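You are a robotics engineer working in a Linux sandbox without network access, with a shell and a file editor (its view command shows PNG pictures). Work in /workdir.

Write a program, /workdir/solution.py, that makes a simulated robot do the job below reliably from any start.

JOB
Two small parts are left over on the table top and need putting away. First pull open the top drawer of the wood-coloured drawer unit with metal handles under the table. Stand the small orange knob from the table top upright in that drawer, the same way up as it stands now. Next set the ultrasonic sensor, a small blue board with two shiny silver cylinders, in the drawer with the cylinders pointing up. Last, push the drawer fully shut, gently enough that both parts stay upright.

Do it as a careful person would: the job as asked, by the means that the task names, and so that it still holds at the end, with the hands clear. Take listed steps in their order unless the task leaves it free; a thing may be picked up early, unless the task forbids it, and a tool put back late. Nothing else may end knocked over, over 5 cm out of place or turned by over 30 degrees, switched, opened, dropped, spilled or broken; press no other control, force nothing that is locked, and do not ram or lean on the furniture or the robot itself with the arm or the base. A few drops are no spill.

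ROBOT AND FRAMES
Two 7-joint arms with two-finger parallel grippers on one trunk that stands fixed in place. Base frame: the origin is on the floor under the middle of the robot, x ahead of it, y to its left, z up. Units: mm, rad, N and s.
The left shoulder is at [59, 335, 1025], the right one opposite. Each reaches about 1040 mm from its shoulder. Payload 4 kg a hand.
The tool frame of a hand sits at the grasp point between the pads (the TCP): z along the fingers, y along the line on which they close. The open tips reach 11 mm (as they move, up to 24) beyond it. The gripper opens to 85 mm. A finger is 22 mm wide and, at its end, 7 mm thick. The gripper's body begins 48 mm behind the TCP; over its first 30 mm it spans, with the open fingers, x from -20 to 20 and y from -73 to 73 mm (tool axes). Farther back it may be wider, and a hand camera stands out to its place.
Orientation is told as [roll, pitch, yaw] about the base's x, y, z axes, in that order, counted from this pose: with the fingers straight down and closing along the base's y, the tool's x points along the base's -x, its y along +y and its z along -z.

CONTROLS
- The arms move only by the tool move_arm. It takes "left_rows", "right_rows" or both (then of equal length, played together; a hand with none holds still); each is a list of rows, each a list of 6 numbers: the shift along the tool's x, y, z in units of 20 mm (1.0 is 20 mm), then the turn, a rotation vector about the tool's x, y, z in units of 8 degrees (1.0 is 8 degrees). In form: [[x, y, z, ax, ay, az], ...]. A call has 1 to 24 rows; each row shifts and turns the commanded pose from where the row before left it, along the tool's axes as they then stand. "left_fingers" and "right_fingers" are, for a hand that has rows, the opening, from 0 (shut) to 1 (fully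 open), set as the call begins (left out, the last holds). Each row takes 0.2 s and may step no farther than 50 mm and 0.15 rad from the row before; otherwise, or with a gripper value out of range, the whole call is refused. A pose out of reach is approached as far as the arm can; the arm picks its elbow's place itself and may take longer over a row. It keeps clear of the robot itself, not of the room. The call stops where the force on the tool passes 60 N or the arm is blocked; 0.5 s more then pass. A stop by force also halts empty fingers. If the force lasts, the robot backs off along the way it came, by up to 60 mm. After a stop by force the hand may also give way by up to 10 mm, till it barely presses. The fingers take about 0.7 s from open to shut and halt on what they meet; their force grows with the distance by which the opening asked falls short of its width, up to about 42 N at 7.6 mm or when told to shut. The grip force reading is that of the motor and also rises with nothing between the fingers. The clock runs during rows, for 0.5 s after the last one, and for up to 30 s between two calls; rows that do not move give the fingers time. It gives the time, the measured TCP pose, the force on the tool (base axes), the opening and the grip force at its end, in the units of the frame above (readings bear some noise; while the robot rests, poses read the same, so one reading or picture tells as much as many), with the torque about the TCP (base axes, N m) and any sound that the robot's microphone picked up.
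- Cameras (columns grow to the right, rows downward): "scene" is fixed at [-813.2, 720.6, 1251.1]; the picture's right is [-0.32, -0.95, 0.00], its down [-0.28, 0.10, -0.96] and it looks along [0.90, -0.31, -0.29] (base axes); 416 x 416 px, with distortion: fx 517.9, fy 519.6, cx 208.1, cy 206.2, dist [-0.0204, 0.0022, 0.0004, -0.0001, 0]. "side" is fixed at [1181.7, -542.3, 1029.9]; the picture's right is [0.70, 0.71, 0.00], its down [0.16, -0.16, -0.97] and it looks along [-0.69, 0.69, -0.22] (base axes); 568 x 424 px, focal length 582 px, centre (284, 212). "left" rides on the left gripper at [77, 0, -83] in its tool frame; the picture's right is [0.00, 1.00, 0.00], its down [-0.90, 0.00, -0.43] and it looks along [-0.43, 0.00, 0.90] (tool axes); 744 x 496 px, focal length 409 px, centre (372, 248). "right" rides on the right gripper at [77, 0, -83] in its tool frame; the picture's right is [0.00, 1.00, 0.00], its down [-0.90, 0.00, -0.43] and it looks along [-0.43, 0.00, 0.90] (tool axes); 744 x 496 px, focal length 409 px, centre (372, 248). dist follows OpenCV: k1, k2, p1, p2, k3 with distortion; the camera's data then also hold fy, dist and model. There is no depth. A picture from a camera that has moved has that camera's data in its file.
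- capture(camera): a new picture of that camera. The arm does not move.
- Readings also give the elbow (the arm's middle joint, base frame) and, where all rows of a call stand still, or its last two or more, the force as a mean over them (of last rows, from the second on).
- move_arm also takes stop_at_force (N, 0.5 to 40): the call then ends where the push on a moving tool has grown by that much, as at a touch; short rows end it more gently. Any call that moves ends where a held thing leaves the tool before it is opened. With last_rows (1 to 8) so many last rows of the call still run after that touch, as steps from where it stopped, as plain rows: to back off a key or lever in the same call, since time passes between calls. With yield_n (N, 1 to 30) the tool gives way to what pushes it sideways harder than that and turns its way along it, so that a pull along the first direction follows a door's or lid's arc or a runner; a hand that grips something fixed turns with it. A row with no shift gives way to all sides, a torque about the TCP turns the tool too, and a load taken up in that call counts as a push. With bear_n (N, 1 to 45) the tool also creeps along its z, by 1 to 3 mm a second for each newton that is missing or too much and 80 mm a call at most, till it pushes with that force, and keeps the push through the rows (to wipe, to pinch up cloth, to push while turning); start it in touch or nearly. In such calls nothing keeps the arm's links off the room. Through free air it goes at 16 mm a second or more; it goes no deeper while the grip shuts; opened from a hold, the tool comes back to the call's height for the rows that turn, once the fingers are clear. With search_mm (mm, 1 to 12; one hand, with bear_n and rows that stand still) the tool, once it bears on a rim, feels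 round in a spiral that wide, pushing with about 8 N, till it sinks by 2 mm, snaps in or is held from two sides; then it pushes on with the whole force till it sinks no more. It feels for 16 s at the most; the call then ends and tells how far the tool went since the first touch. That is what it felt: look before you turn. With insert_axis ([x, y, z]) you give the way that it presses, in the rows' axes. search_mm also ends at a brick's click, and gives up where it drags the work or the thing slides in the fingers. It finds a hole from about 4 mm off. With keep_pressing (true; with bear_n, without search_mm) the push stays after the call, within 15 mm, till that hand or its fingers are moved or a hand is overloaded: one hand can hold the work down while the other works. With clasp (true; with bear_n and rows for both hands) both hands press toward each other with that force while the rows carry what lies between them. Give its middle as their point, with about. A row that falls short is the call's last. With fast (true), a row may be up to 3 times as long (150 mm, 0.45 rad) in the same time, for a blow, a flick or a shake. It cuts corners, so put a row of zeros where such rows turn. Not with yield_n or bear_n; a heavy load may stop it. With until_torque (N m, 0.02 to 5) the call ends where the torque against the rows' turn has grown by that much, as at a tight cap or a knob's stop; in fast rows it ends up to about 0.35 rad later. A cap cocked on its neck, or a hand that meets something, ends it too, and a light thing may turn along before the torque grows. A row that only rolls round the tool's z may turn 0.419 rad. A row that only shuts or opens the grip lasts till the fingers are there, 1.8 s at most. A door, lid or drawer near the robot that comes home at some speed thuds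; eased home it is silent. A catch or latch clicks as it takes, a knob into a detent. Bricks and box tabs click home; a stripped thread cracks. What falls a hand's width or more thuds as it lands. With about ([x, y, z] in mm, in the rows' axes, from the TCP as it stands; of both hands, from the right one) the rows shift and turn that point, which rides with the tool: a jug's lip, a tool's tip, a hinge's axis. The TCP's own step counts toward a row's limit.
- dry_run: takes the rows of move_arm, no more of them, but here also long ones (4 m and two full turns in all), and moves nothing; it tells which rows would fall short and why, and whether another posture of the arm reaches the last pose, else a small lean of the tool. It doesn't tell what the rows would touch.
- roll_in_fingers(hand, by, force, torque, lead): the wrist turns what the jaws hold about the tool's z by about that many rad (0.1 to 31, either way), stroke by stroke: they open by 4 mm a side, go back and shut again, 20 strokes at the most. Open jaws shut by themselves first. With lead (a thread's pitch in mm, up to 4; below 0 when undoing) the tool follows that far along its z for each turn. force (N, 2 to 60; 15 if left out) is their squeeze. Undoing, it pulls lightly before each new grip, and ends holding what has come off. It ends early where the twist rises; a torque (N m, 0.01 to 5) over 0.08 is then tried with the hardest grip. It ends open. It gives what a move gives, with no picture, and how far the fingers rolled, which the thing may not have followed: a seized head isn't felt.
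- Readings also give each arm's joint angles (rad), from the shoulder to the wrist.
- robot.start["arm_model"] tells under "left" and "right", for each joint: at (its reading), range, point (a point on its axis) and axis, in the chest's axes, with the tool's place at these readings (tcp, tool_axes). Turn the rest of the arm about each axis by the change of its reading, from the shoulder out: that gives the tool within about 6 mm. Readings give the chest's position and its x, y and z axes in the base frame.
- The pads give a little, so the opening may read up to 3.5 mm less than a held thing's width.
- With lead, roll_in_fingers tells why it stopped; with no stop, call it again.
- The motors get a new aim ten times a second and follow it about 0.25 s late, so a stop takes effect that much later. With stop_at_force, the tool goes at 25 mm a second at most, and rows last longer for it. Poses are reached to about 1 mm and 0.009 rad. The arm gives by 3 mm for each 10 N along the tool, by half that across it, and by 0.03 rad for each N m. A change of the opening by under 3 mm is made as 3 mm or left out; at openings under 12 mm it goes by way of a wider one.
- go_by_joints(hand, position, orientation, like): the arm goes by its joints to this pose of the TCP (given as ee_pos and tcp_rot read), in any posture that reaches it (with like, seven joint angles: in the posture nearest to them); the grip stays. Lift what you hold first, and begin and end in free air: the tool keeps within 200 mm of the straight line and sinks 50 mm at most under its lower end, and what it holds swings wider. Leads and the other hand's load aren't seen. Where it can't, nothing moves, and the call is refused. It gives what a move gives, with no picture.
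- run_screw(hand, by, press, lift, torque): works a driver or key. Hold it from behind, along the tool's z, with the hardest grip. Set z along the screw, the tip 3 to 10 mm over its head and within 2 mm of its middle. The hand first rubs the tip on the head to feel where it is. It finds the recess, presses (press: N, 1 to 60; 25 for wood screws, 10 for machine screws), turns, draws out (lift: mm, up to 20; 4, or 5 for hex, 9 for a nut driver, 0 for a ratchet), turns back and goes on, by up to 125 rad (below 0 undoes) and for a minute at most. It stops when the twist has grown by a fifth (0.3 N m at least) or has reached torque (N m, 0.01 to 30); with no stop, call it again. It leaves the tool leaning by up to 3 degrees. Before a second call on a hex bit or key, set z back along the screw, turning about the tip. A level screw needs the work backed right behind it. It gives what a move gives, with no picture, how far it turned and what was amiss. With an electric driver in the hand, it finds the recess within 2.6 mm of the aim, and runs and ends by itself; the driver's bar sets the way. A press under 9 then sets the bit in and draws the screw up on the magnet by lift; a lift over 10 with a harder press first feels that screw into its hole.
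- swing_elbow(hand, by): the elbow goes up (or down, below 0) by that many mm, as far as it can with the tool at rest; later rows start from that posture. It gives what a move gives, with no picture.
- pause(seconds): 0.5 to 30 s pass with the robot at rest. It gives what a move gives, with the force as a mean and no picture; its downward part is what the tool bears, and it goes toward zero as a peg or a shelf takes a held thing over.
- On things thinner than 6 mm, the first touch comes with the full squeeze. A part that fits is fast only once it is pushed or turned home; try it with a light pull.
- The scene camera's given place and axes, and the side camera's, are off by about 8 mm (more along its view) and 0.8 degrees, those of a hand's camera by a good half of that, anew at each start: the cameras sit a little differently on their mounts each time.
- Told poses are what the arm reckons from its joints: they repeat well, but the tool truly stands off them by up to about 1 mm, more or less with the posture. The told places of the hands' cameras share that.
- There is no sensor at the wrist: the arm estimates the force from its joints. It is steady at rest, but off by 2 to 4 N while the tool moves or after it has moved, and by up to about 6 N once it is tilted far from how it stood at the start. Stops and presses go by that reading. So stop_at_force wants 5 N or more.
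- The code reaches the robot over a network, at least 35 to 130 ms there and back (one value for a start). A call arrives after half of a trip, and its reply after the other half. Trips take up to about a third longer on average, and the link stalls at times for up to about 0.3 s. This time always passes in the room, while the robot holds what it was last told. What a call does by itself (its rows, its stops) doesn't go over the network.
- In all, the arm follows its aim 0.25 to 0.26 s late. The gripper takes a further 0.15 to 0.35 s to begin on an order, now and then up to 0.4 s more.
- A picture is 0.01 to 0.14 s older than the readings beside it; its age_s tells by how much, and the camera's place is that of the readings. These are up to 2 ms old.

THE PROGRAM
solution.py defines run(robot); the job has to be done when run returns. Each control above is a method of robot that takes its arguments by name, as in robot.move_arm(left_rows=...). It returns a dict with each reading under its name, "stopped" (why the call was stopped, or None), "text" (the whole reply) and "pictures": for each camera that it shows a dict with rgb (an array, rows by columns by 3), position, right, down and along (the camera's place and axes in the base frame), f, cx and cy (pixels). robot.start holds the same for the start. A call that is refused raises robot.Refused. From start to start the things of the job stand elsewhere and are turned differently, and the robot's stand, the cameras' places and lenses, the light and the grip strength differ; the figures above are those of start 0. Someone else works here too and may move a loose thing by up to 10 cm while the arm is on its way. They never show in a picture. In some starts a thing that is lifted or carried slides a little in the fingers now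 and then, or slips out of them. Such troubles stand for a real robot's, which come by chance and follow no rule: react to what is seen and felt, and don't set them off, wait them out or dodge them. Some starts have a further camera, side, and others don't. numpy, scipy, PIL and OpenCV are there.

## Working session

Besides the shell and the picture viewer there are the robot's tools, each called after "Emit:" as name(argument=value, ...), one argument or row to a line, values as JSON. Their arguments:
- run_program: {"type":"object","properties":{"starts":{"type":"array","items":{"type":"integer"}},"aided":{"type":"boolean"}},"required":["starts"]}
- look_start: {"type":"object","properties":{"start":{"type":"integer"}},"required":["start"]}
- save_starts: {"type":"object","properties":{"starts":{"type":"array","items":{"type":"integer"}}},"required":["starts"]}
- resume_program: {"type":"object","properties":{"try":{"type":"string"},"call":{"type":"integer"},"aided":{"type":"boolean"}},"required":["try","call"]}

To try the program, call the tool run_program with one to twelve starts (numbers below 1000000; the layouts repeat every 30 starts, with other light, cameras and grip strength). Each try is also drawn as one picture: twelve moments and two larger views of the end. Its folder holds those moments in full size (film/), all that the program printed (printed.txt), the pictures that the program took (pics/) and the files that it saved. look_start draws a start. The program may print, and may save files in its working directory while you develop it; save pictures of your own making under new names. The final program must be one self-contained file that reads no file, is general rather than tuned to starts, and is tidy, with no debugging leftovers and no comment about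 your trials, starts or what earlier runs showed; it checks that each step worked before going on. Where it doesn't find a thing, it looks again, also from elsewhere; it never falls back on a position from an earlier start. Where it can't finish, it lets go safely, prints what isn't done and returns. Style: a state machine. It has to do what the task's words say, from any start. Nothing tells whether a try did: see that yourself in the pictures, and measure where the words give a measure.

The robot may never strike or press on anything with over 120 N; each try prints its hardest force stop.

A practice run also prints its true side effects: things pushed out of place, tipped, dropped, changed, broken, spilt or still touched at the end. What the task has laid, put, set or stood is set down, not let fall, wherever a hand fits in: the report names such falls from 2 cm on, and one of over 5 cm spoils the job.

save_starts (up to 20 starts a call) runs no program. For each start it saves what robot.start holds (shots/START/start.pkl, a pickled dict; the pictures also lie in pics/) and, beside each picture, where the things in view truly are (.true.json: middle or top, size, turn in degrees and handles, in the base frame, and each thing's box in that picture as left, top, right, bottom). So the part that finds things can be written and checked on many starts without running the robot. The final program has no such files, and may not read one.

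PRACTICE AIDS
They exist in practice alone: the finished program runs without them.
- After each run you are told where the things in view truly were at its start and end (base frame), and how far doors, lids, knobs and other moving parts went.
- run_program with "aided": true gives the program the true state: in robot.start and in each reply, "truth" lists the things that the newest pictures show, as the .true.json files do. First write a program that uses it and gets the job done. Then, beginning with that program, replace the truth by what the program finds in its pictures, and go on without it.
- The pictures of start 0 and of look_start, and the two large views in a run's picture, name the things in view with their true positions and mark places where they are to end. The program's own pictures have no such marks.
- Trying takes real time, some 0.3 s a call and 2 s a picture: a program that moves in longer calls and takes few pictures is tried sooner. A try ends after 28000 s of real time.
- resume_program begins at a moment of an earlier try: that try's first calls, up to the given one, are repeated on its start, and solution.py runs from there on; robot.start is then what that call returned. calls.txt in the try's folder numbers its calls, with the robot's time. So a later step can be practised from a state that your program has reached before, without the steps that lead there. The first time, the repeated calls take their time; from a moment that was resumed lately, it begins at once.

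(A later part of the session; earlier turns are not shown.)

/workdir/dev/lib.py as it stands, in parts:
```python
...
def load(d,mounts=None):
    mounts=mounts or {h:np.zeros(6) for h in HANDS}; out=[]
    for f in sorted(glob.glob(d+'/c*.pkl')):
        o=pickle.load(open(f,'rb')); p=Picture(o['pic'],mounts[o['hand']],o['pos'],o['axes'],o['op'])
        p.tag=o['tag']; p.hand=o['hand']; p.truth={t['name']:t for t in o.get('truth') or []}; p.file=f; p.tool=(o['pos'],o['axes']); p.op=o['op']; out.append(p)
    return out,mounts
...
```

View /tmp/lastv.png

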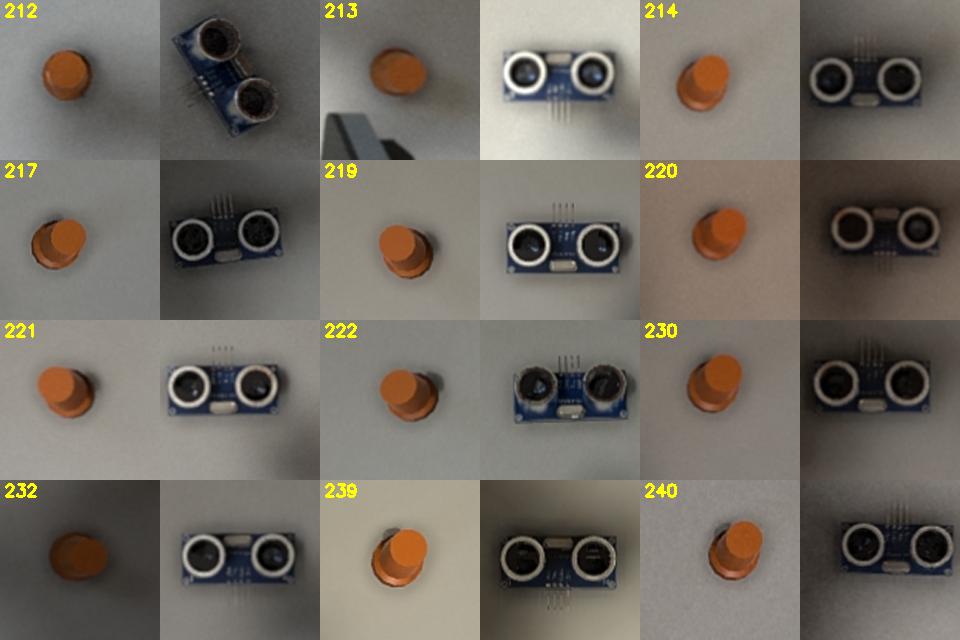

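Emit:
run_program(
  starts=[233,234,235,236,237,238,270,247,245,253,259,248],
)

```text
start 233: the program ran to its end; ended at 240 s after 89 calls; force stops 0; side effects: none; picture: runs/033_start233/film.png
truly, at the start (base frame, mm): top pedestal drawer middle [1003.0, -120.0, 503.0], slid to 0.0 (shut 0.0, open 455.0); spare knob middle [844.0, 156.0, 767.0], turned -121.0 degrees; ultrasonic sensor middle [771.0, 115.0, 768.0], turned -62.0 degrees; pliers middle [818.0, -268.0, 768.0], turned -20.0 degrees; sponge middle [760.0, -410.0, 776.0]
truly, at the end (base frame, mm): top pedestal drawer middle [1003.0, -120.0, 503.0], slid to 0.1 (shut 0.0, open 455.0); spare knob middle [941.0, -169.0, 498.0], turned -152.0 degrees; ultrasonic sensor middle [945.0, -72.0, 498.0], turned -38.0 degrees
truly, parts that move: top pedestal drawer slides from 0 (shut) to 455 (open) mm: 0 at the start, 0 to 337.1 on the way, 0.1 at the end; test key slides from 0 (shut) to 3 (open) mm: -0 at the start, -0 to -0 on the way, -0 at the end; sprung contact slides from 0 (shut) to 3 (open) mm: 0 at the start, 0 to 0 on the way, 0 at the end; kitchen scale tare button slides from 0 (shut) to 2 (open) mm: -0 at the start, -0 to -0 on the way, -0 at the end; solder wire turns from 0 (shut) to 70 (open) degrees: 0 at the start, 0 to 0 on the way, 0 at the end; solder wire turns from 0 (shut) to 70 (open) degrees: 0 at the start, 0 to 0 on the way, 0 at the end; solder wire turns from 0 (shut) to 70 (open) degrees: 0 at the start, 0 to 0 on the way, 0 at the end; middle pedestal drawer slides from 0 (shut) to 455 (open) mm: 0 at the start, 0 to 0 on the way, 0 at the end
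The job is done.

start 234: the program ran to its end; ended at 288 s after 106 calls; force stops 0; side effects: none; picture: runs/033_start234/film.png
truly, at the start (base frame, mm): top pedestal drawer middle [1003.0, -170.0, 503.0], slid to 0.0 (shut 0.0, open 455.0); spare knob middle [773.0, 210.0, 767.0], turned 45.0 degrees; ultrasonic sensor middle [799.0, 15.0, 768.0], turned -163.0 degrees; pliers middle [818.0, -318.0, 768.0], turned -20.0 degrees; sponge middle [760.0, -460.0, 776.0]
truly, at the end (base frame, mm): top pedestal drawer middle [1003.0, -170.0, 503.0], slid to 0.0 (shut 0.0, open 455.0); spare knob middle [921.0, -196.0, 498.0], turned 19.0 degrees; ultrasonic sensor middle [937.0, -102.0, 498.0], turned -130.0 degrees
truly, parts that move: top pedestal drawer slides from 0 (shut) to 455 (open) mm: 0 at the start, 0 to 335.5 on the way, 0 at the end; test key slides from 0 (shut) to 3 (open) mm: -0 at the start, -0 to -0 on the way, -0 at the end; sprung contact slides from 0 (shut) to 3 (open) mm: 0 at the start, 0 to 0 on the way, 0 at the end; kitchen scale tare button slides from 0 (shut) to 2 (open) mm: -0 at the start, -0 to -0 on the way, -0 at the end; solder wire turns from 0 (shut) to 70 (open) degrees: 0 at the start, 0 to 0 on the way, 0 at the end; solder wire turns from 0 (shut) to 70 (open) degrees: 0 at the start, 0 to 0 on the way, 0 at the end; middle pedestal drawer slides from 0 (shut) to 455 (open) mm: 0 at the start, 0 to 0 on the way, 0 at the end; servo dial turns from -120 (shut) to 120 (open) degrees: -120 at the start, -120 to -120 on the way, -120 at the end
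set_part_down: stopped in row 5 (left hand): the held thing left the tool; the commanded pose is now the measured one
approach_part: the knob is not seen where it was
The job is done.

start 235: the program ran to its end; ended at 253 s after 91 calls; force stops 0; side effects: none; picture: runs/033_start235/film.png
truly, at the start (base frame, mm): top pedestal drawer middle [1003.0, -170.0, 503.0], slid to 0.0 (shut 0.0, open 455.0); spare knob middle [769.0, -21.0, 767.0], turned -3.0 degrees; ultrasonic sensor middle [820.0, -201.0, 768.0], turned 122.0 degrees; sponge middle [760.0, -460.0, 776.0]; pliers middle [818.0, -318.0, 768.0], turned -20.0 degrees; kitchen scale tare button middle [854.0, -505.0, 779.0], slid to -0.0 (shut 0.0, open 2.0)
truly, at the end (base frame, mm): top pedestal drawer middle [1003.0, -170.0, 503.0], slid to -0.0 (shut 0.0, open 455.0); spare knob middle [943.0, -218.0, 498.0], turned -22.0 degrees; ultrasonic sensor middle [967.0, -125.0, 498.0], turned -140.0 degrees
truly, parts that move: top pedestal drawer slides from 0 (shut) to 455 (open) mm: 0 at the start, 0 to 338.3 on the way, -0 at the end; kitchen scale tare button slides from 0 (shut) to 2 (open) mm: -0 at the start, -0 to -0 on the way, -0 at the end; test key slides from 0 (shut) to 3 (open) mm: -0 at the start, -0 to -0 on the way, -0 at the end; sprung contact slides from 0 (shut) to 3 (open) mm: 0 at the start, 0 to 0 on the way, 0 at the end; servo dial turns from -120 (shut) to 120 (open) degrees: -120 at the start, -120 to -120 on the way, -120 at the end; solder wire turns from 0 (shut) to 70 (open) degrees: 0 at the start, 0 to 0 on the way, 0 at the end; middle pedestal drawer slides from 0 (shut) to 455 (open) mm: 0 at the start, 0 to 0 on the way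, 0 at the end; fume fan switch turns from 11 (shut) to -11 (open) degrees: 11 at the start, 11 to 11 on the way, 11 at the end
The job is done.

start 236: the program ran to its end; ended at 260 s after 97 calls; force stops 0; side effects: none; picture: runs/033_start236/film.png
truly, at the start (base frame, mm): top pedestal drawer middle [1003.0, -220.0, 503.0], slid to 0.0 (shut 0.0, open 455.0); spare knob middle [702.0, -109.0, 767.0], turned 130.0 degrees; ultrasonic sensor middle [856.0, -246.0, 768.0], turned 129.0 degrees; sponge middle [760.0, -510.0, 776.0]; pliers middle [818.0, -368.0, 768.0], turned -20.0 degrees
truly, at the end (base frame, mm): top pedestal drawer middle [1003.0, -220.0, 503.0], slid to -0.0 (shut 0.0, open 455.0); spare knob middle [954.0, -171.0, 498.0], turned 146.0 degrees; ultrasonic sensor middle [967.0, -264.0, 498.0], turned 126.0 degrees
truly, parts that move: top pedestal drawer slides from 0 (shut) to 455 (open) mm: 0 at the start, 0 to 337.5 on the way, -0 at the end; test key slides from 0 (shut) to 3 (open) mm: -0 at the start, -0 to -0 on the way, -0 at the end; sprung contact slides from 0 (shut) to 3 (open) mm: 0 at the start, 0 to 0 on the way, 0 at the end; ribbon end turns from 0 (shut) to 75 (open) degrees: -0 at the start, -0 to -0 on the way, -0 at the end; ribbon span turns from 0 (shut) to 75 (open) degrees: 0.7 at the start, 0.7 to 0.7 on the way, 0.7 at the end; ribbon span turns from 0 (shut) to 75 (open) degrees: 0.7 at the start, 0.7 to 0.7 on the way, 0.7 at the end; kitchen scale tare button slides from 0 (shut) to 2 (open) mm: -0 at the start, -0 to -0 on the way, -0 at the end; solder wire turns from 0 (shut) to 70 (open) degrees: 0 at the start, 0 to 0 on the way, 0 at the end
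approach_part: the sensor is not seen where it was
The job is done.

start 237: the program ran to its end; ended at 241 s after 93 calls; force stops 0; side effects: none; picture: runs/033_start237/film.png
truly, at the start (base frame, mm): top pedestal drawer middle [1003.0, -170.0, 503.0], slid to 0.0 (shut 0.0, open 455.0); spare knob middle [850.0, 154.0, 767.0], turned -19.0 degrees; ultrasonic sensor middle [864.0, -174.0, 768.0], turned -138.0 degrees; pliers middle [818.0, -318.0, 768.0], turned -20.0 degrees; sponge middle [760.0, -460.0, 776.0]
truly, at the end (base frame, mm): top pedestal drawer middle [1003.0, -170.0, 503.0], slid to -0.0 (shut 0.0, open 455.0); spare knob middle [940.0, -218.0, 498.0], turned -56.0 degrees; ultrasonic sensor middle [967.0, -120.0, 498.0], turned -160.0 degrees
truly, parts that move: top pedestal drawer slides from 0 (shut) to 455 (open) mm: 0 at the start, 0 to 340.6 on the way, -0 at the end; test key slides from 0 (shut) to 3 (open) mm: -0 at the start, -0 to -0 on the way, -0 at the end; sprung contact slides from 0 (shut) to 3 (open) mm: 0 at the start, 0 to 0 on the way, 0 at the end; ribbon end turns from 0 (shut) to 75 (open) degrees: -0 at the start, -0 to -0 on the way, -0 at the end; kitchen scale tare button slides from 0 (shut) to 2 (open) mm: -0 at the start, -0 to -0 on the way, -0 at the end; solder wire turns from 0 (shut) to 70 (open) degrees: 0 at the start, 0 to 0 on the way, 0 at the end; solder wire turns from 0 (shut) to 70 (open) degrees: 0 at the start, 0 to 0 on the way, 0 at the end; middle pedestal drawer slides from 0 (shut) to 455 (open) mm: 0 at the start, 0 to 0 on the way, 0 at the end
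The job is done.

start 238: the program ran to its end; ended at 268 s after 105 calls; force stops 0; side effects: none; picture: runs/033_start238/film.png
truly, at the start (base frame, mm): top pedestal drawer middle [1053.0, -170.0, 503.0], slid to 0.0 (shut 0.0, open 455.0); spare knob middle [746.0, 180.0, 767.0], turned 81.0 degrees; ultrasonic sensor middle [841.0, 87.0, 768.0], turned -153.0 degrees; sponge middle [810.0, -460.0, 776.0]; pliers middle [868.0, -318.0, 768.0], turned -20.0 degrees
truly, at the end (base frame, mm): top pedestal drawer middle [1053.0, -170.0, 503.0], slid to 0.0 (shut 0.0, open 455.0); spare knob middle [1009.0, -119.0, 498.0], turned 38.0 degrees; ultrasonic sensor middle [1047.0, -219.0, 498.0], turned -172.0 degrees
truly, parts that move: top pedestal drawer slides from 0 (shut) to 455 (open) mm: 0 at the start, 0 to 339 on the way, 0 at the end; test key slides from 0 (shut) to 3 (open) mm: -0 at the start, -0 to -0 on the way, -0 at the end; sprung contact slides from 0 (shut) to 3 (open) mm: 0 at the start, 0 to 0 on the way, 0 at the end; servo dial turns from -120 (shut) to 120 (open) degrees: -120 at the start, -120 to -120 on the way, -120 at the end; kitchen scale tare button slides from 0 (shut) to 2 (open) mm: -0 at the start, -0 to -0 on the way, -0 at the end; solder wire turns from 0 (shut) to 70 (open) degrees: 0 at the start, 0 to 0 on the way, 0 at the end; solder wire turns from 0 (shut) to 70 (open) degrees: 0 at the start, 0 to 0 on the way, 0 at the end; middle pedestal drawer slides from 0 (shut) to 455 (open) mm: 0 at the start, 0 to 0 on the way, 0 at the end
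approach_part: the sensor is not seen where it was
The job is done.

start 270: the program ran to its end; ended at 286 s after 125 calls; force stops 0; side effects: none; picture: runs/033_start270/film.png
truly, at the start (base frame, mm): top pedestal drawer middle [864.0, 554.0, 503.0], slid to 0.0 (shut 0.0, open 455.0); spare knob middle [518.0, 681.0, 767.0], turned -30.0 degrees; ultrasonic sensor middle [519.0, 529.0, 768.0], turned -41.0 degrees; steel parts dish middle [661.0, 753.0, 781.0], turned -45.0 degrees
truly, at the end (base frame, mm): top pedestal drawer middle [864.0, 554.0, 503.0], slid to -0.0 (shut 0.0, open 455.0); spare knob middle [853.0, 475.0, 498.0], turned -83.0 degrees; ultrasonic sensor middle [770.0, 536.0, 498.0], turned 178.0 degrees; steel parts dish middle [661.0, 753.0, 781.0], turned -45.0 degrees
truly, parts that move: top pedestal drawer slides from 0 (shut) to 455 (open) mm: 0 at the start, 0 to 336.5 on the way, -0 at the end; kitchen scale tare button slides from 0 (shut) to 2 (open) mm: -0 at the start, -0 to -0 on the way, -0 at the end; fume fan switch turns from 11 (shut) to -11 (open) degrees: 11 at the start, 11 to 11 on the way, 11 at the end; fan rotor turns from 0 (shut) to 360 (open) degrees: 0 at the start, 0 to 0 on the way, 0 at the end; run key slides from 0 (shut) to 3 (open) mm: -0 at the start, -0 to -0 on the way, -0 at the end; solder wire turns from 0 (shut) to 70 (open) degrees: 0 at the start, 0 to 0 on the way, 0 at the end; middle pedestal drawer slides from 0 (shut) to 455 (open) mm: 0 at the start, 0 to 0 on the way, 0 at the end; speed dial turns from -120 (shut) to 120 (open) degrees: -120 at the start, -120 to -120 on the way, -120 at the end
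carry_part: stopped (left hand): the held thing left the tool; the commanded pose is now the measured one
approach_part: the sensor is not seen where it was
carry_part: stopped (left hand): the held thing left the tool; the commanded pose is now the measured one
The job is done.

start 247: the program ran to its end; ended at 233 s after 89 calls; force stops 0; side effects: none; picture: runs/033_start247/film.png
truly, at the start (base frame, mm): top pedestal drawer middle [971.0, 236.0, 503.0], slid to 0.0 (shut 0.0, open 455.0); spare knob middle [707.0, 303.0, 767.0], turned -159.0 degrees; ultrasonic sensor middle [661.0, 108.0, 768.0], turned -26.0 degrees; wire offcut middle [757.0, 429.0, 775.0], turned -59.0 degrees; wire offcut middle [767.0, 435.0, 775.0], turned -47.0 degrees; steel parts dish middle [767.0, 435.0, 781.0], turned -45.0 degrees; test key middle [636.0, 574.0, 783.0], slid to -0.0 (shut 0.0, open 3.0); sprung contact middle [592.0, 610.0, 789.0], slid to 0.0 (shut 0.0, open 3.0)
truly, at the end (base frame, mm): top pedestal drawer middle [971.0, 236.0, 503.0], slid to 0.0 (shut 0.0, open 455.0); spare knob middle [954.0, 143.0, 498.0], turned 170.0 degrees; ultrasonic sensor middle [893.0, 226.0, 498.0], turned -10.0 degrees; battery clip middle [479.0, 709.0, 763.0], turned -50.0 degrees; battery lead middle [451.0, 731.0, 762.0]; barrel plug middle [452.0, 770.0, 764.0], turned -44.0 degrees; ribbon end middle [523.0, 718.0, 763.0], turned to -0.0 degrees (shut 0.0, open 75.0); ribbon end middle [534.0, 707.0, 763.0], turned to -0.0 degrees (shut 0.0, open 75.0); 9 volt battery middle [412.0, 799.0, 768.0], turned -45.0 degrees; ribbon span middle [540.0, 741.0, 764.0], turned to -0.7 degrees (shut 0.0, open 75.0); AA battery middle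 [382.0, 824.0, 767.0], turned 45.0 degrees; AA battery middle [372.0, 834.0, 767.0], turned 45.0 degrees; jumper ribbon middle [551.0, 755.0, 765.0], turned -45.0 degrees; AA battery middle [362.0, 844.0, 767.0], turned 45.0 degrees; cell tester middle [631.0, 606.0, 776.0], turned -45.0 degrees; AA battery middle [352.0, 854.0, 767.0], turned 45.0 degrees
truly, parts that move: top pedestal drawer slides from 0 (shut) to 455 (open) mm: 0 at the start, 0 to 337.1 on the way, 0 at the end; test key slides from 0 (shut) to 3 (open) mm: -0 at the start, -0 to -0 on the way, -0 at the end; sprung contact slides from 0 (shut) to 3 (open) mm: 0 at the start, 0 to 0 on the way, 0 at the end; fan rotor turns from 0 (shut) to 360 (open) degrees: 0 at the start, 0 to 0 on the way, 0 at the end; fume fan switch turns from 11 (shut) to -11 (open) degrees: 11 at the start, 11 to 11 on the way, 11 at the end; solder wire turns from 0 (shut) to 70 (open) degrees: 0 at the start, 0 to 0 on the way, 0 at the end; ribbon end turns from 0 (shut) to 75 (open) degrees: -0 at the start, -0 to -0 on the way, -0 at the end; ribbon end turns from 0 (shut) to 75 (open) degrees: -0 at the start, -0 to -0 on the way, -0 at the end
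The job is done.

start 245: the program ran to its end; ended at 267 s after 94 calls; force stops 0; side effects: none; picture: runs/033_start245/film.png
truly, at the start (base frame, mm): spare knob middle [817.0, 77.0, 767.0], turned -175.0 degrees; ultrasonic sensor middle [674.0, -36.0, 768.0], turned 46.0 degrees; sponge middle [660.0, -360.0, 776.0]; pliers middle [718.0, -218.0, 768.0], turned -20.0 degrees; wire offcut middle [888.0, 218.0, 775.0], turned -104.0 degrees; steel parts dish middle [900.0, 215.0, 781.0], turned -90.0 degrees; wire offcut middle [912.0, 212.0, 775.0], turned -80.0 degrees
truly, at the end (base frame, mm): top pedestal drawer middle [903.0, -70.0, 503.0], slid to 0.0 (shut 0.0, open 455.0); spare knob middle [812.0, 10.0, 498.0], turned 129.0 degrees; ultrasonic sensor middle [814.0, -92.0, 498.0], turned 46.0 degrees
truly, parts that move: solder wire turns from 0 (shut) to 70 (open) degrees: 0 at the start, 0 to 0 on the way, 0 at the end; run key slides from 0 (shut) to 3 (open) mm: -0 at the start, -0 to -0 on the way, -0 at the end; speed dial turns from -120 (shut) to 120 (open) degrees: -120 at the start, -120 to -120 on the way, -120 at the end; servo dial turns from -120 (shut) to 120 (open) degrees: -120 at the start, -120 to -120 on the way, -120 at the end; kitchen scale tare button slides from 0 (shut) to 2 (open) mm: -0 at the start, -0 to -0 on the way, -0 at the end; solder wire turns from 0 (shut) to 70 (open) degrees: 0 at the start, 0 to 0 on the way, 0 at the end; solder wire turns from 0 (shut) to 70 (open) degrees: 0 at the start, 0 to 0 on the way, 0 at the end; top pedestal drawer slides from 0 (shut) to 455 (open) mm: 0 at the start, 0 to 280.2 on the way, 0 at the end
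The job is done.

start 253: the program ran to its end; ended at 387 s after 152 calls; force stops 0; side effects: none; picture: runs/033_start253/film.png
truly, at the start (base frame, mm): top pedestal drawer middle [1053.0, -170.0, 503.0], slid to 0.0 (shut 0.0, open 455.0); spare knob middle [805.0, -206.0, 767.0], turned 54.0 degrees; ultrasonic sensor middle [860.0, -139.0, 768.0], turned 120.0 degrees; sponge middle [810.0, -460.0, 776.0]
truly, at the end (base frame, mm): top pedestal drawer middle [1053.0, -170.0, 503.0], slid to -0.0 (shut 0.0, open 455.0); spare knob middle [1005.0, -220.0, 498.0], turned -7.0 degrees; ultrasonic sensor middle [1060.0, -169.0, 498.0], turned 163.0 degrees
truly, parts that move: top pedestal drawer slides from 0 (shut) to 455 (open) mm: 0 at the start, 0 to 336 on the way, -0 at the end; test key slides from 0 (shut) to 3 (open) mm: -0 at the start, -0 to -0 on the way, -0 at the end; sprung contact slides from 0 (shut) to 3 (open) mm: 0 at the start, 0 to 0 on the way, 0 at the end; servo dial turns from -120 (shut) to 120 (open) degrees: -120 at the start, -120 to -120 on the way, -120 at the end; kitchen scale tare button slides from 0 (shut) to 2 (open) mm: -0 at the start, -0 to -0 on the way, -0 at the end; solder wire turns from 0 (shut) to 70 (open) degrees: 0 at the start, 0 to 0 on the way, 0 at the end; middle pedestal drawer slides from 0 (shut) to 455 (open) mm: 0 at the start, 0 to 0 on the way, 0 at the end; fume fan switch turns from 11 (shut) to -11 (open) degrees: 11 at the start, 11 to 11 on the way, 11 at the end
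set_part_down: stopped in row 7 (right hand): the held thing left the tool; the commanded pose is now the measured one
take_part: stopped in row 5 (right hand): the held thing left the tool; the commanded pose is now the measured one
approach_part: the sensor is not seen where it was
The job is done.

start 259: the program ran to its end; ended at 300 s after 119 calls; force stops 0; side effects: none; picture: runs/033_start259/film.png
truly, at the start (base frame, mm): top pedestal drawer middle [1003.0, -120.0, 503.0], slid to 0.0 (shut 0.0, open 455.0); spare knob middle [737.0, -123.0, 767.0], turned -107.0 degrees; ultrasonic sensor middle [843.0, -99.0, 768.0], turned 85.0 degrees; sponge middle [760.0, -410.0, 776.0]; pliers middle [818.0, -267.0, 768.0], turned -20.0 degrees
truly, at the end (base frame, mm): top pedestal drawer middle [1003.0, -120.0, 503.0], slid to -0.0 (shut 0.0, open 455.0); spare knob middle [939.0, -167.0, 498.0], turned -116.0 degrees; ultrasonic sensor middle [950.0, -64.0, 498.0], turned 143.0 degrees
truly, parts that move: top pedestal drawer slides from 0 (shut) to 455 (open) mm: 0 at the start, 0 to 336.1 on the way, -0 at the end; test key slides from 0 (shut) to 3 (open) mm: -0 at the start, -0 to -0 on the way, -0 at the end; sprung contact slides from 0 (shut) to 3 (open) mm: 0 at the start, 0 to 0 on the way, 0 at the end; servo dial turns from -120 (shut) to 120 (open) degrees: -120 at the start, -120 to -120 on the way, -120 at the end; kitchen scale tare button slides from 0 (shut) to 2 (open) mm: -0 at the start, -0 to -0 on the way, -0 at the end; solder wire turns from 0 (shut) to 70 (open) degrees: 0 at the start, 0 to 0 on the way, 0 at the end; solder wire turns from 0 (shut) to 70 (open) degrees: 0 at the start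, 0 to 0 on the way, 0 at the end; solder wire turns from 0 (shut) to 70 (open) degrees: 0 at the start, 0 to 0 on the way, 0 at the end
approach_part: the sensor is not seen where it was
The job is done.

start 248: the program ran to its end; ended at 361 s after 135 calls; force stops 0; side effects: none; picture: runs/033_start248/film.png
truly, at the start (base frame, mm): top pedestal drawer middle [953.0, -220.0, 503.0], slid to 0.0 (shut 0.0, open 455.0); spare knob middle [742.0, 90.0, 767.0], turned -8.0 degrees; ultrasonic sensor middle [660.0, 5.0, 768.0], turned -71.0 degrees; pliers middle [768.0, -368.0, 768.0], turned -20.0 degrees; sponge middle [710.0, -510.0, 776.0]; kitchen scale tare button middle [804.0, -555.0, 779.0], slid to -0.0 (shut 0.0, open 2.0)
truly, at the end (base frame, mm): top pedestal drawer middle [953.0, -220.0, 503.0], slid to 0.0 (shut 0.0, open 455.0); spare knob middle [894.0, -274.0, 498.0], turned -42.0 degrees; ultrasonic sensor middle [901.0, -174.0, 498.0], turned -152.0 degrees; sponge middle [710.0, -510.0, 776.0]
truly, parts that move: top pedestal drawer slides from 0 (shut) to 455 (open) mm: 0 at the start, 0 to 340.6 on the way, 0 at the end; kitchen scale tare button slides from 0 (shut) to 2 (open) mm: -0 at the start, -0 to -0 on the way, -0 at the end; sprung contact slides from 0 (shut) to 3 (open) mm: 0 at the start, 0 to 0 on the way, 0 at the end; test key slides from 0 (shut) to 3 (open) mm: -0 at the start, -0 to -0 on the way, -0 at the end; ribbon span turns from 0 (shut) to 75 (open) degrees: 0.7 at the start, 0.7 to 0.7 on the way, 0.7 at the end; solder wire turns from 0 (shut) to 70 (open) degrees: 0 at the start, 0 to 0 on the way, 0 at the end; solder wire turns from 0 (shut) to 70 (open) degrees: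 0 at the start, 0 to 0 on the way, 0 at the end; middle pedestal drawer slides from 0 (shut) to 455 (open) mm: 0 at the start, 0 to 0 on the way, 0 at the end
take_part: stopped in row 5 (left hand): the held thing left the tool; the commanded pose is now the measured one
carry_part: stopped (left hand): the held thing left the tool; the commanded pose is now the measured one
carry_part: stopped (left hand): the held thing left the tool; the commanded pose is now the measured one
The job is done.
```

```bash
cd /workdir/dev && ls ../runs/033_start253/pics | tail -6; cat ../runs/033_start253/pics/$(ls ../runs/033_start253/pics | grep json | tail -1) | head -c 600; cat > lastc.py <<'E'
import glob,json,cv2,numpy as np
E={233:(337,0,(941,-169),(945,-72)),234:(335,0,(921,-196),(937,-102)),235:(338,0,(943,-218),(967,-125)),236:(337,0,(954,-171),(967,-264)),237:(340,0,(940,-218),(967,-120)),238:(339,0,(1009,-119),(1047,-219)),270:(336,45,(853,475),(770,536)),247:(337,45,(954,143),(893,226)),245:(280,0,(812,10),(814,-92)),253:(336,0,(1005,-220),(1060,-169)),259:(336,0,(939,-167),(950,-64)),248:(340,0,(894,-274),(901,-174))}
tiles=[]
for s,(pull,az,*ps) in E.items():
    row=[]
    for xy in ps:
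        ft=np.array([xy[0]-pull*np.cos(np.radians(az)),xy[1]-pull*np.sin(np.radians(az)),498.])
        c=np.zeros((160,160,3),np.uint8)
        for j in sorted(glob.glob(f'../runs/033_start{s}/pics/*.json'))[::-1][1:]:
            p=json.load(open(j)); v=ft-np.array(p['position']); z=v@p['along']
            u=p['cx']+p['f']*(v@p['right'])/z; w=p['cy']+p['f']*(v@p['down'])/z
            if 0<z<400 and 25<u<720 and 25<w<400:
                r=int(34*p['f']/z); im=cv2.imread(j[:-4]+'png')
                c=cv2.resize(cv2.getRectSubPix(im,(2*r,2*r),(float(u),float(w))),(160,160),interpolation=cv2.INTER_CUBIC)
                cv2.putText(c,j.split('/')[-1][:3],(4,154),0,0.4,(255,255,255),1); break
        row.append(c)
    t=np.hstack(row).copy(); cv2.putText(t,str(s),(4,16),0,0.55,(0,255,255),2); tiles.append(t)
cv2.imwrite('/tmp/lastc.png',np.vstack([np.hstack(tiles[i:i+3]) for i in range(0,12,3)]))
E
python lastc.py; grep -c "left the tool" ../runs/033_*/printed.txt
```

```text
149_left.json
149_left.png
165_left.json
165_left.png
184_right.json
184_right.png
{"position": [630.6, -171.4, 671.9], "right": [-0.0035, -1.0, 0.0007], "down": [-0.6477, 0.0018, -0.7619], "along": [0.7619, -0.0032, -0.6477], "f": 409.0, "cx": 372.0, "cy": 248.0, "age_s": 0.02}../runs/033_start233/printed.txt:0
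../runs/033_start234/printed.txt:1
../runs/033_start235/printed.txt:0
../runs/033_start236/printed.txt:0
../runs/033_start237/printed.txt:0
../runs/033_start238/printed.txt:0
../runs/033_start245/printed.txt:0
../runs/033_start247/printed.txt:0
../runs/033_start248/printed.txt:3
../runs/033_start253/printed.txt:2
../runs/033_start259/printed.txt:0
../runs/033_start270/printed.txt:2
```

View /tmp/lastc.png

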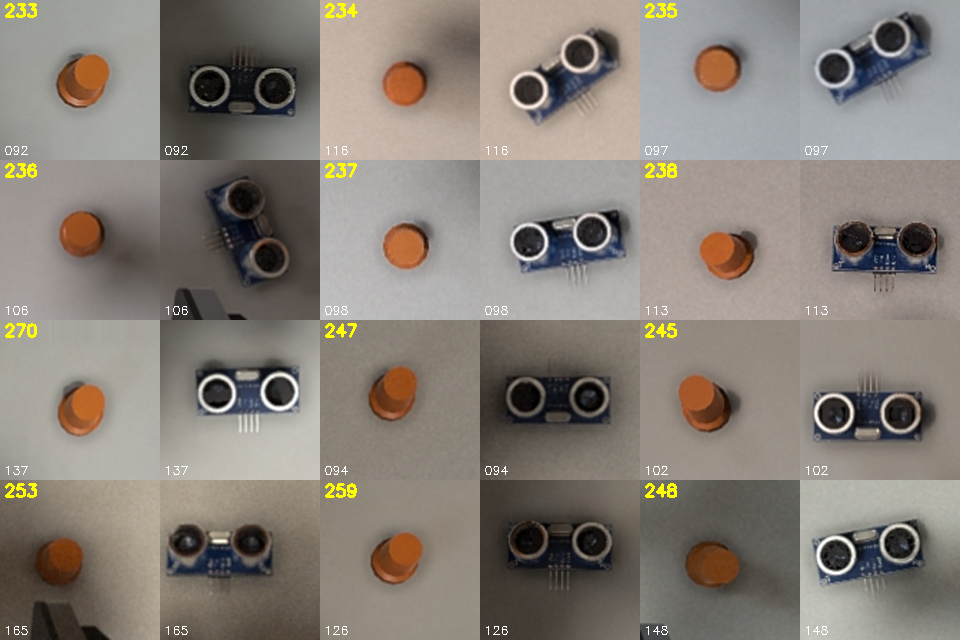

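View /workdir/runs/033_start253/film.png

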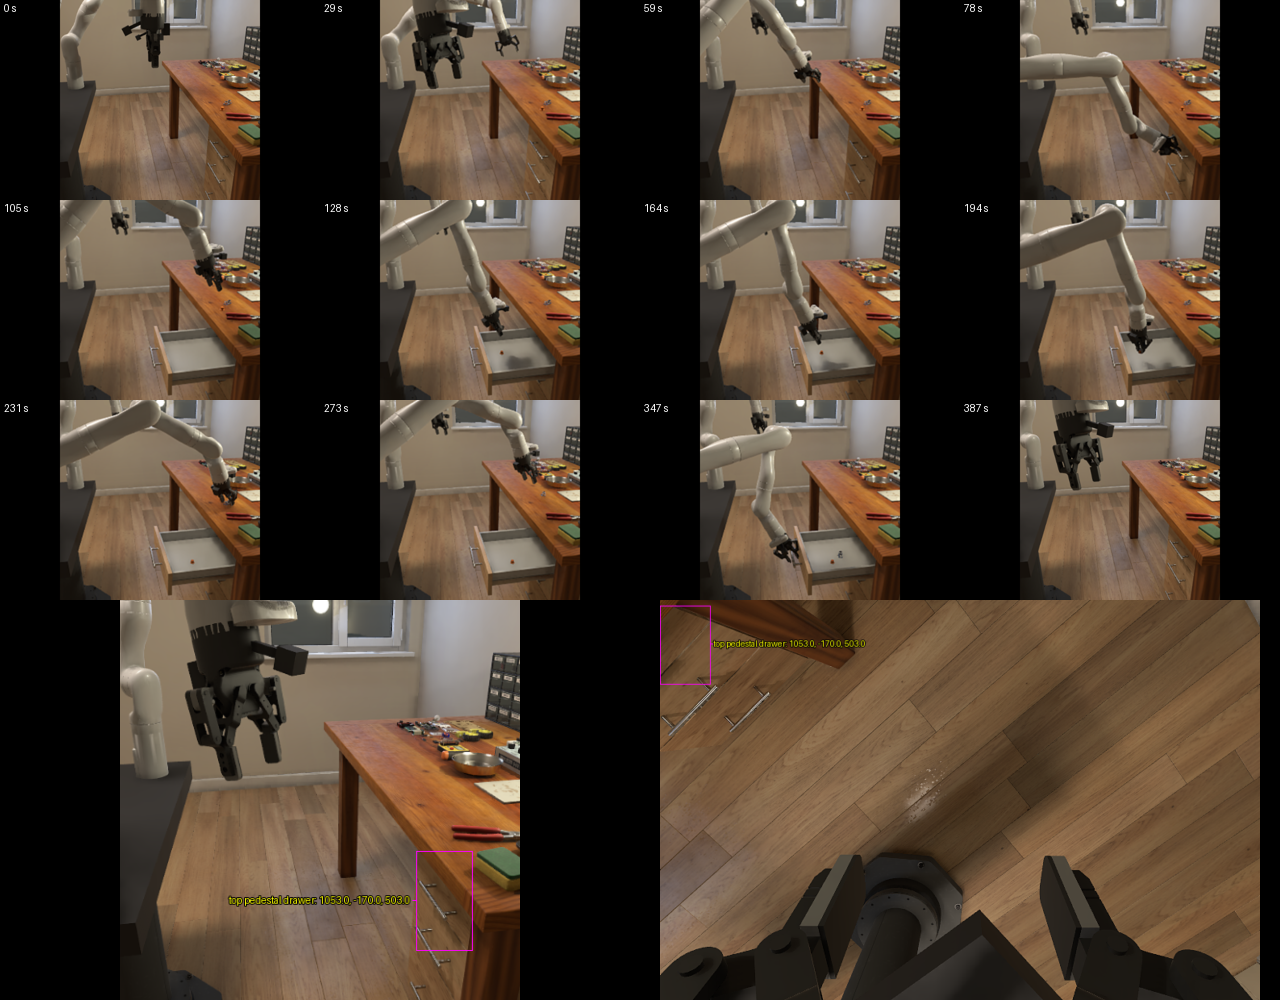

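```bash
cd /workdir && cmp solution.py runs/033_start253/solution.py && echo same; grep -n "^import\|^from" solution.py; tail -5 solution.py
```

```text
same
5:from dataclasses import dataclass, replace
6:from functools import cached_property
7:from itertools import combinations, cycle, product
9:import cv2
10:import numpy as np
11:from scipy.optimize import least_squares
12:from scipy.spatial import ConvexHull
13:from scipy.spatial.transform import Rotation
        print("Not done: " + ", ".join(undone) + "." if undone else "The job is done.")


def run(robot):
    Job(robot).run()
```

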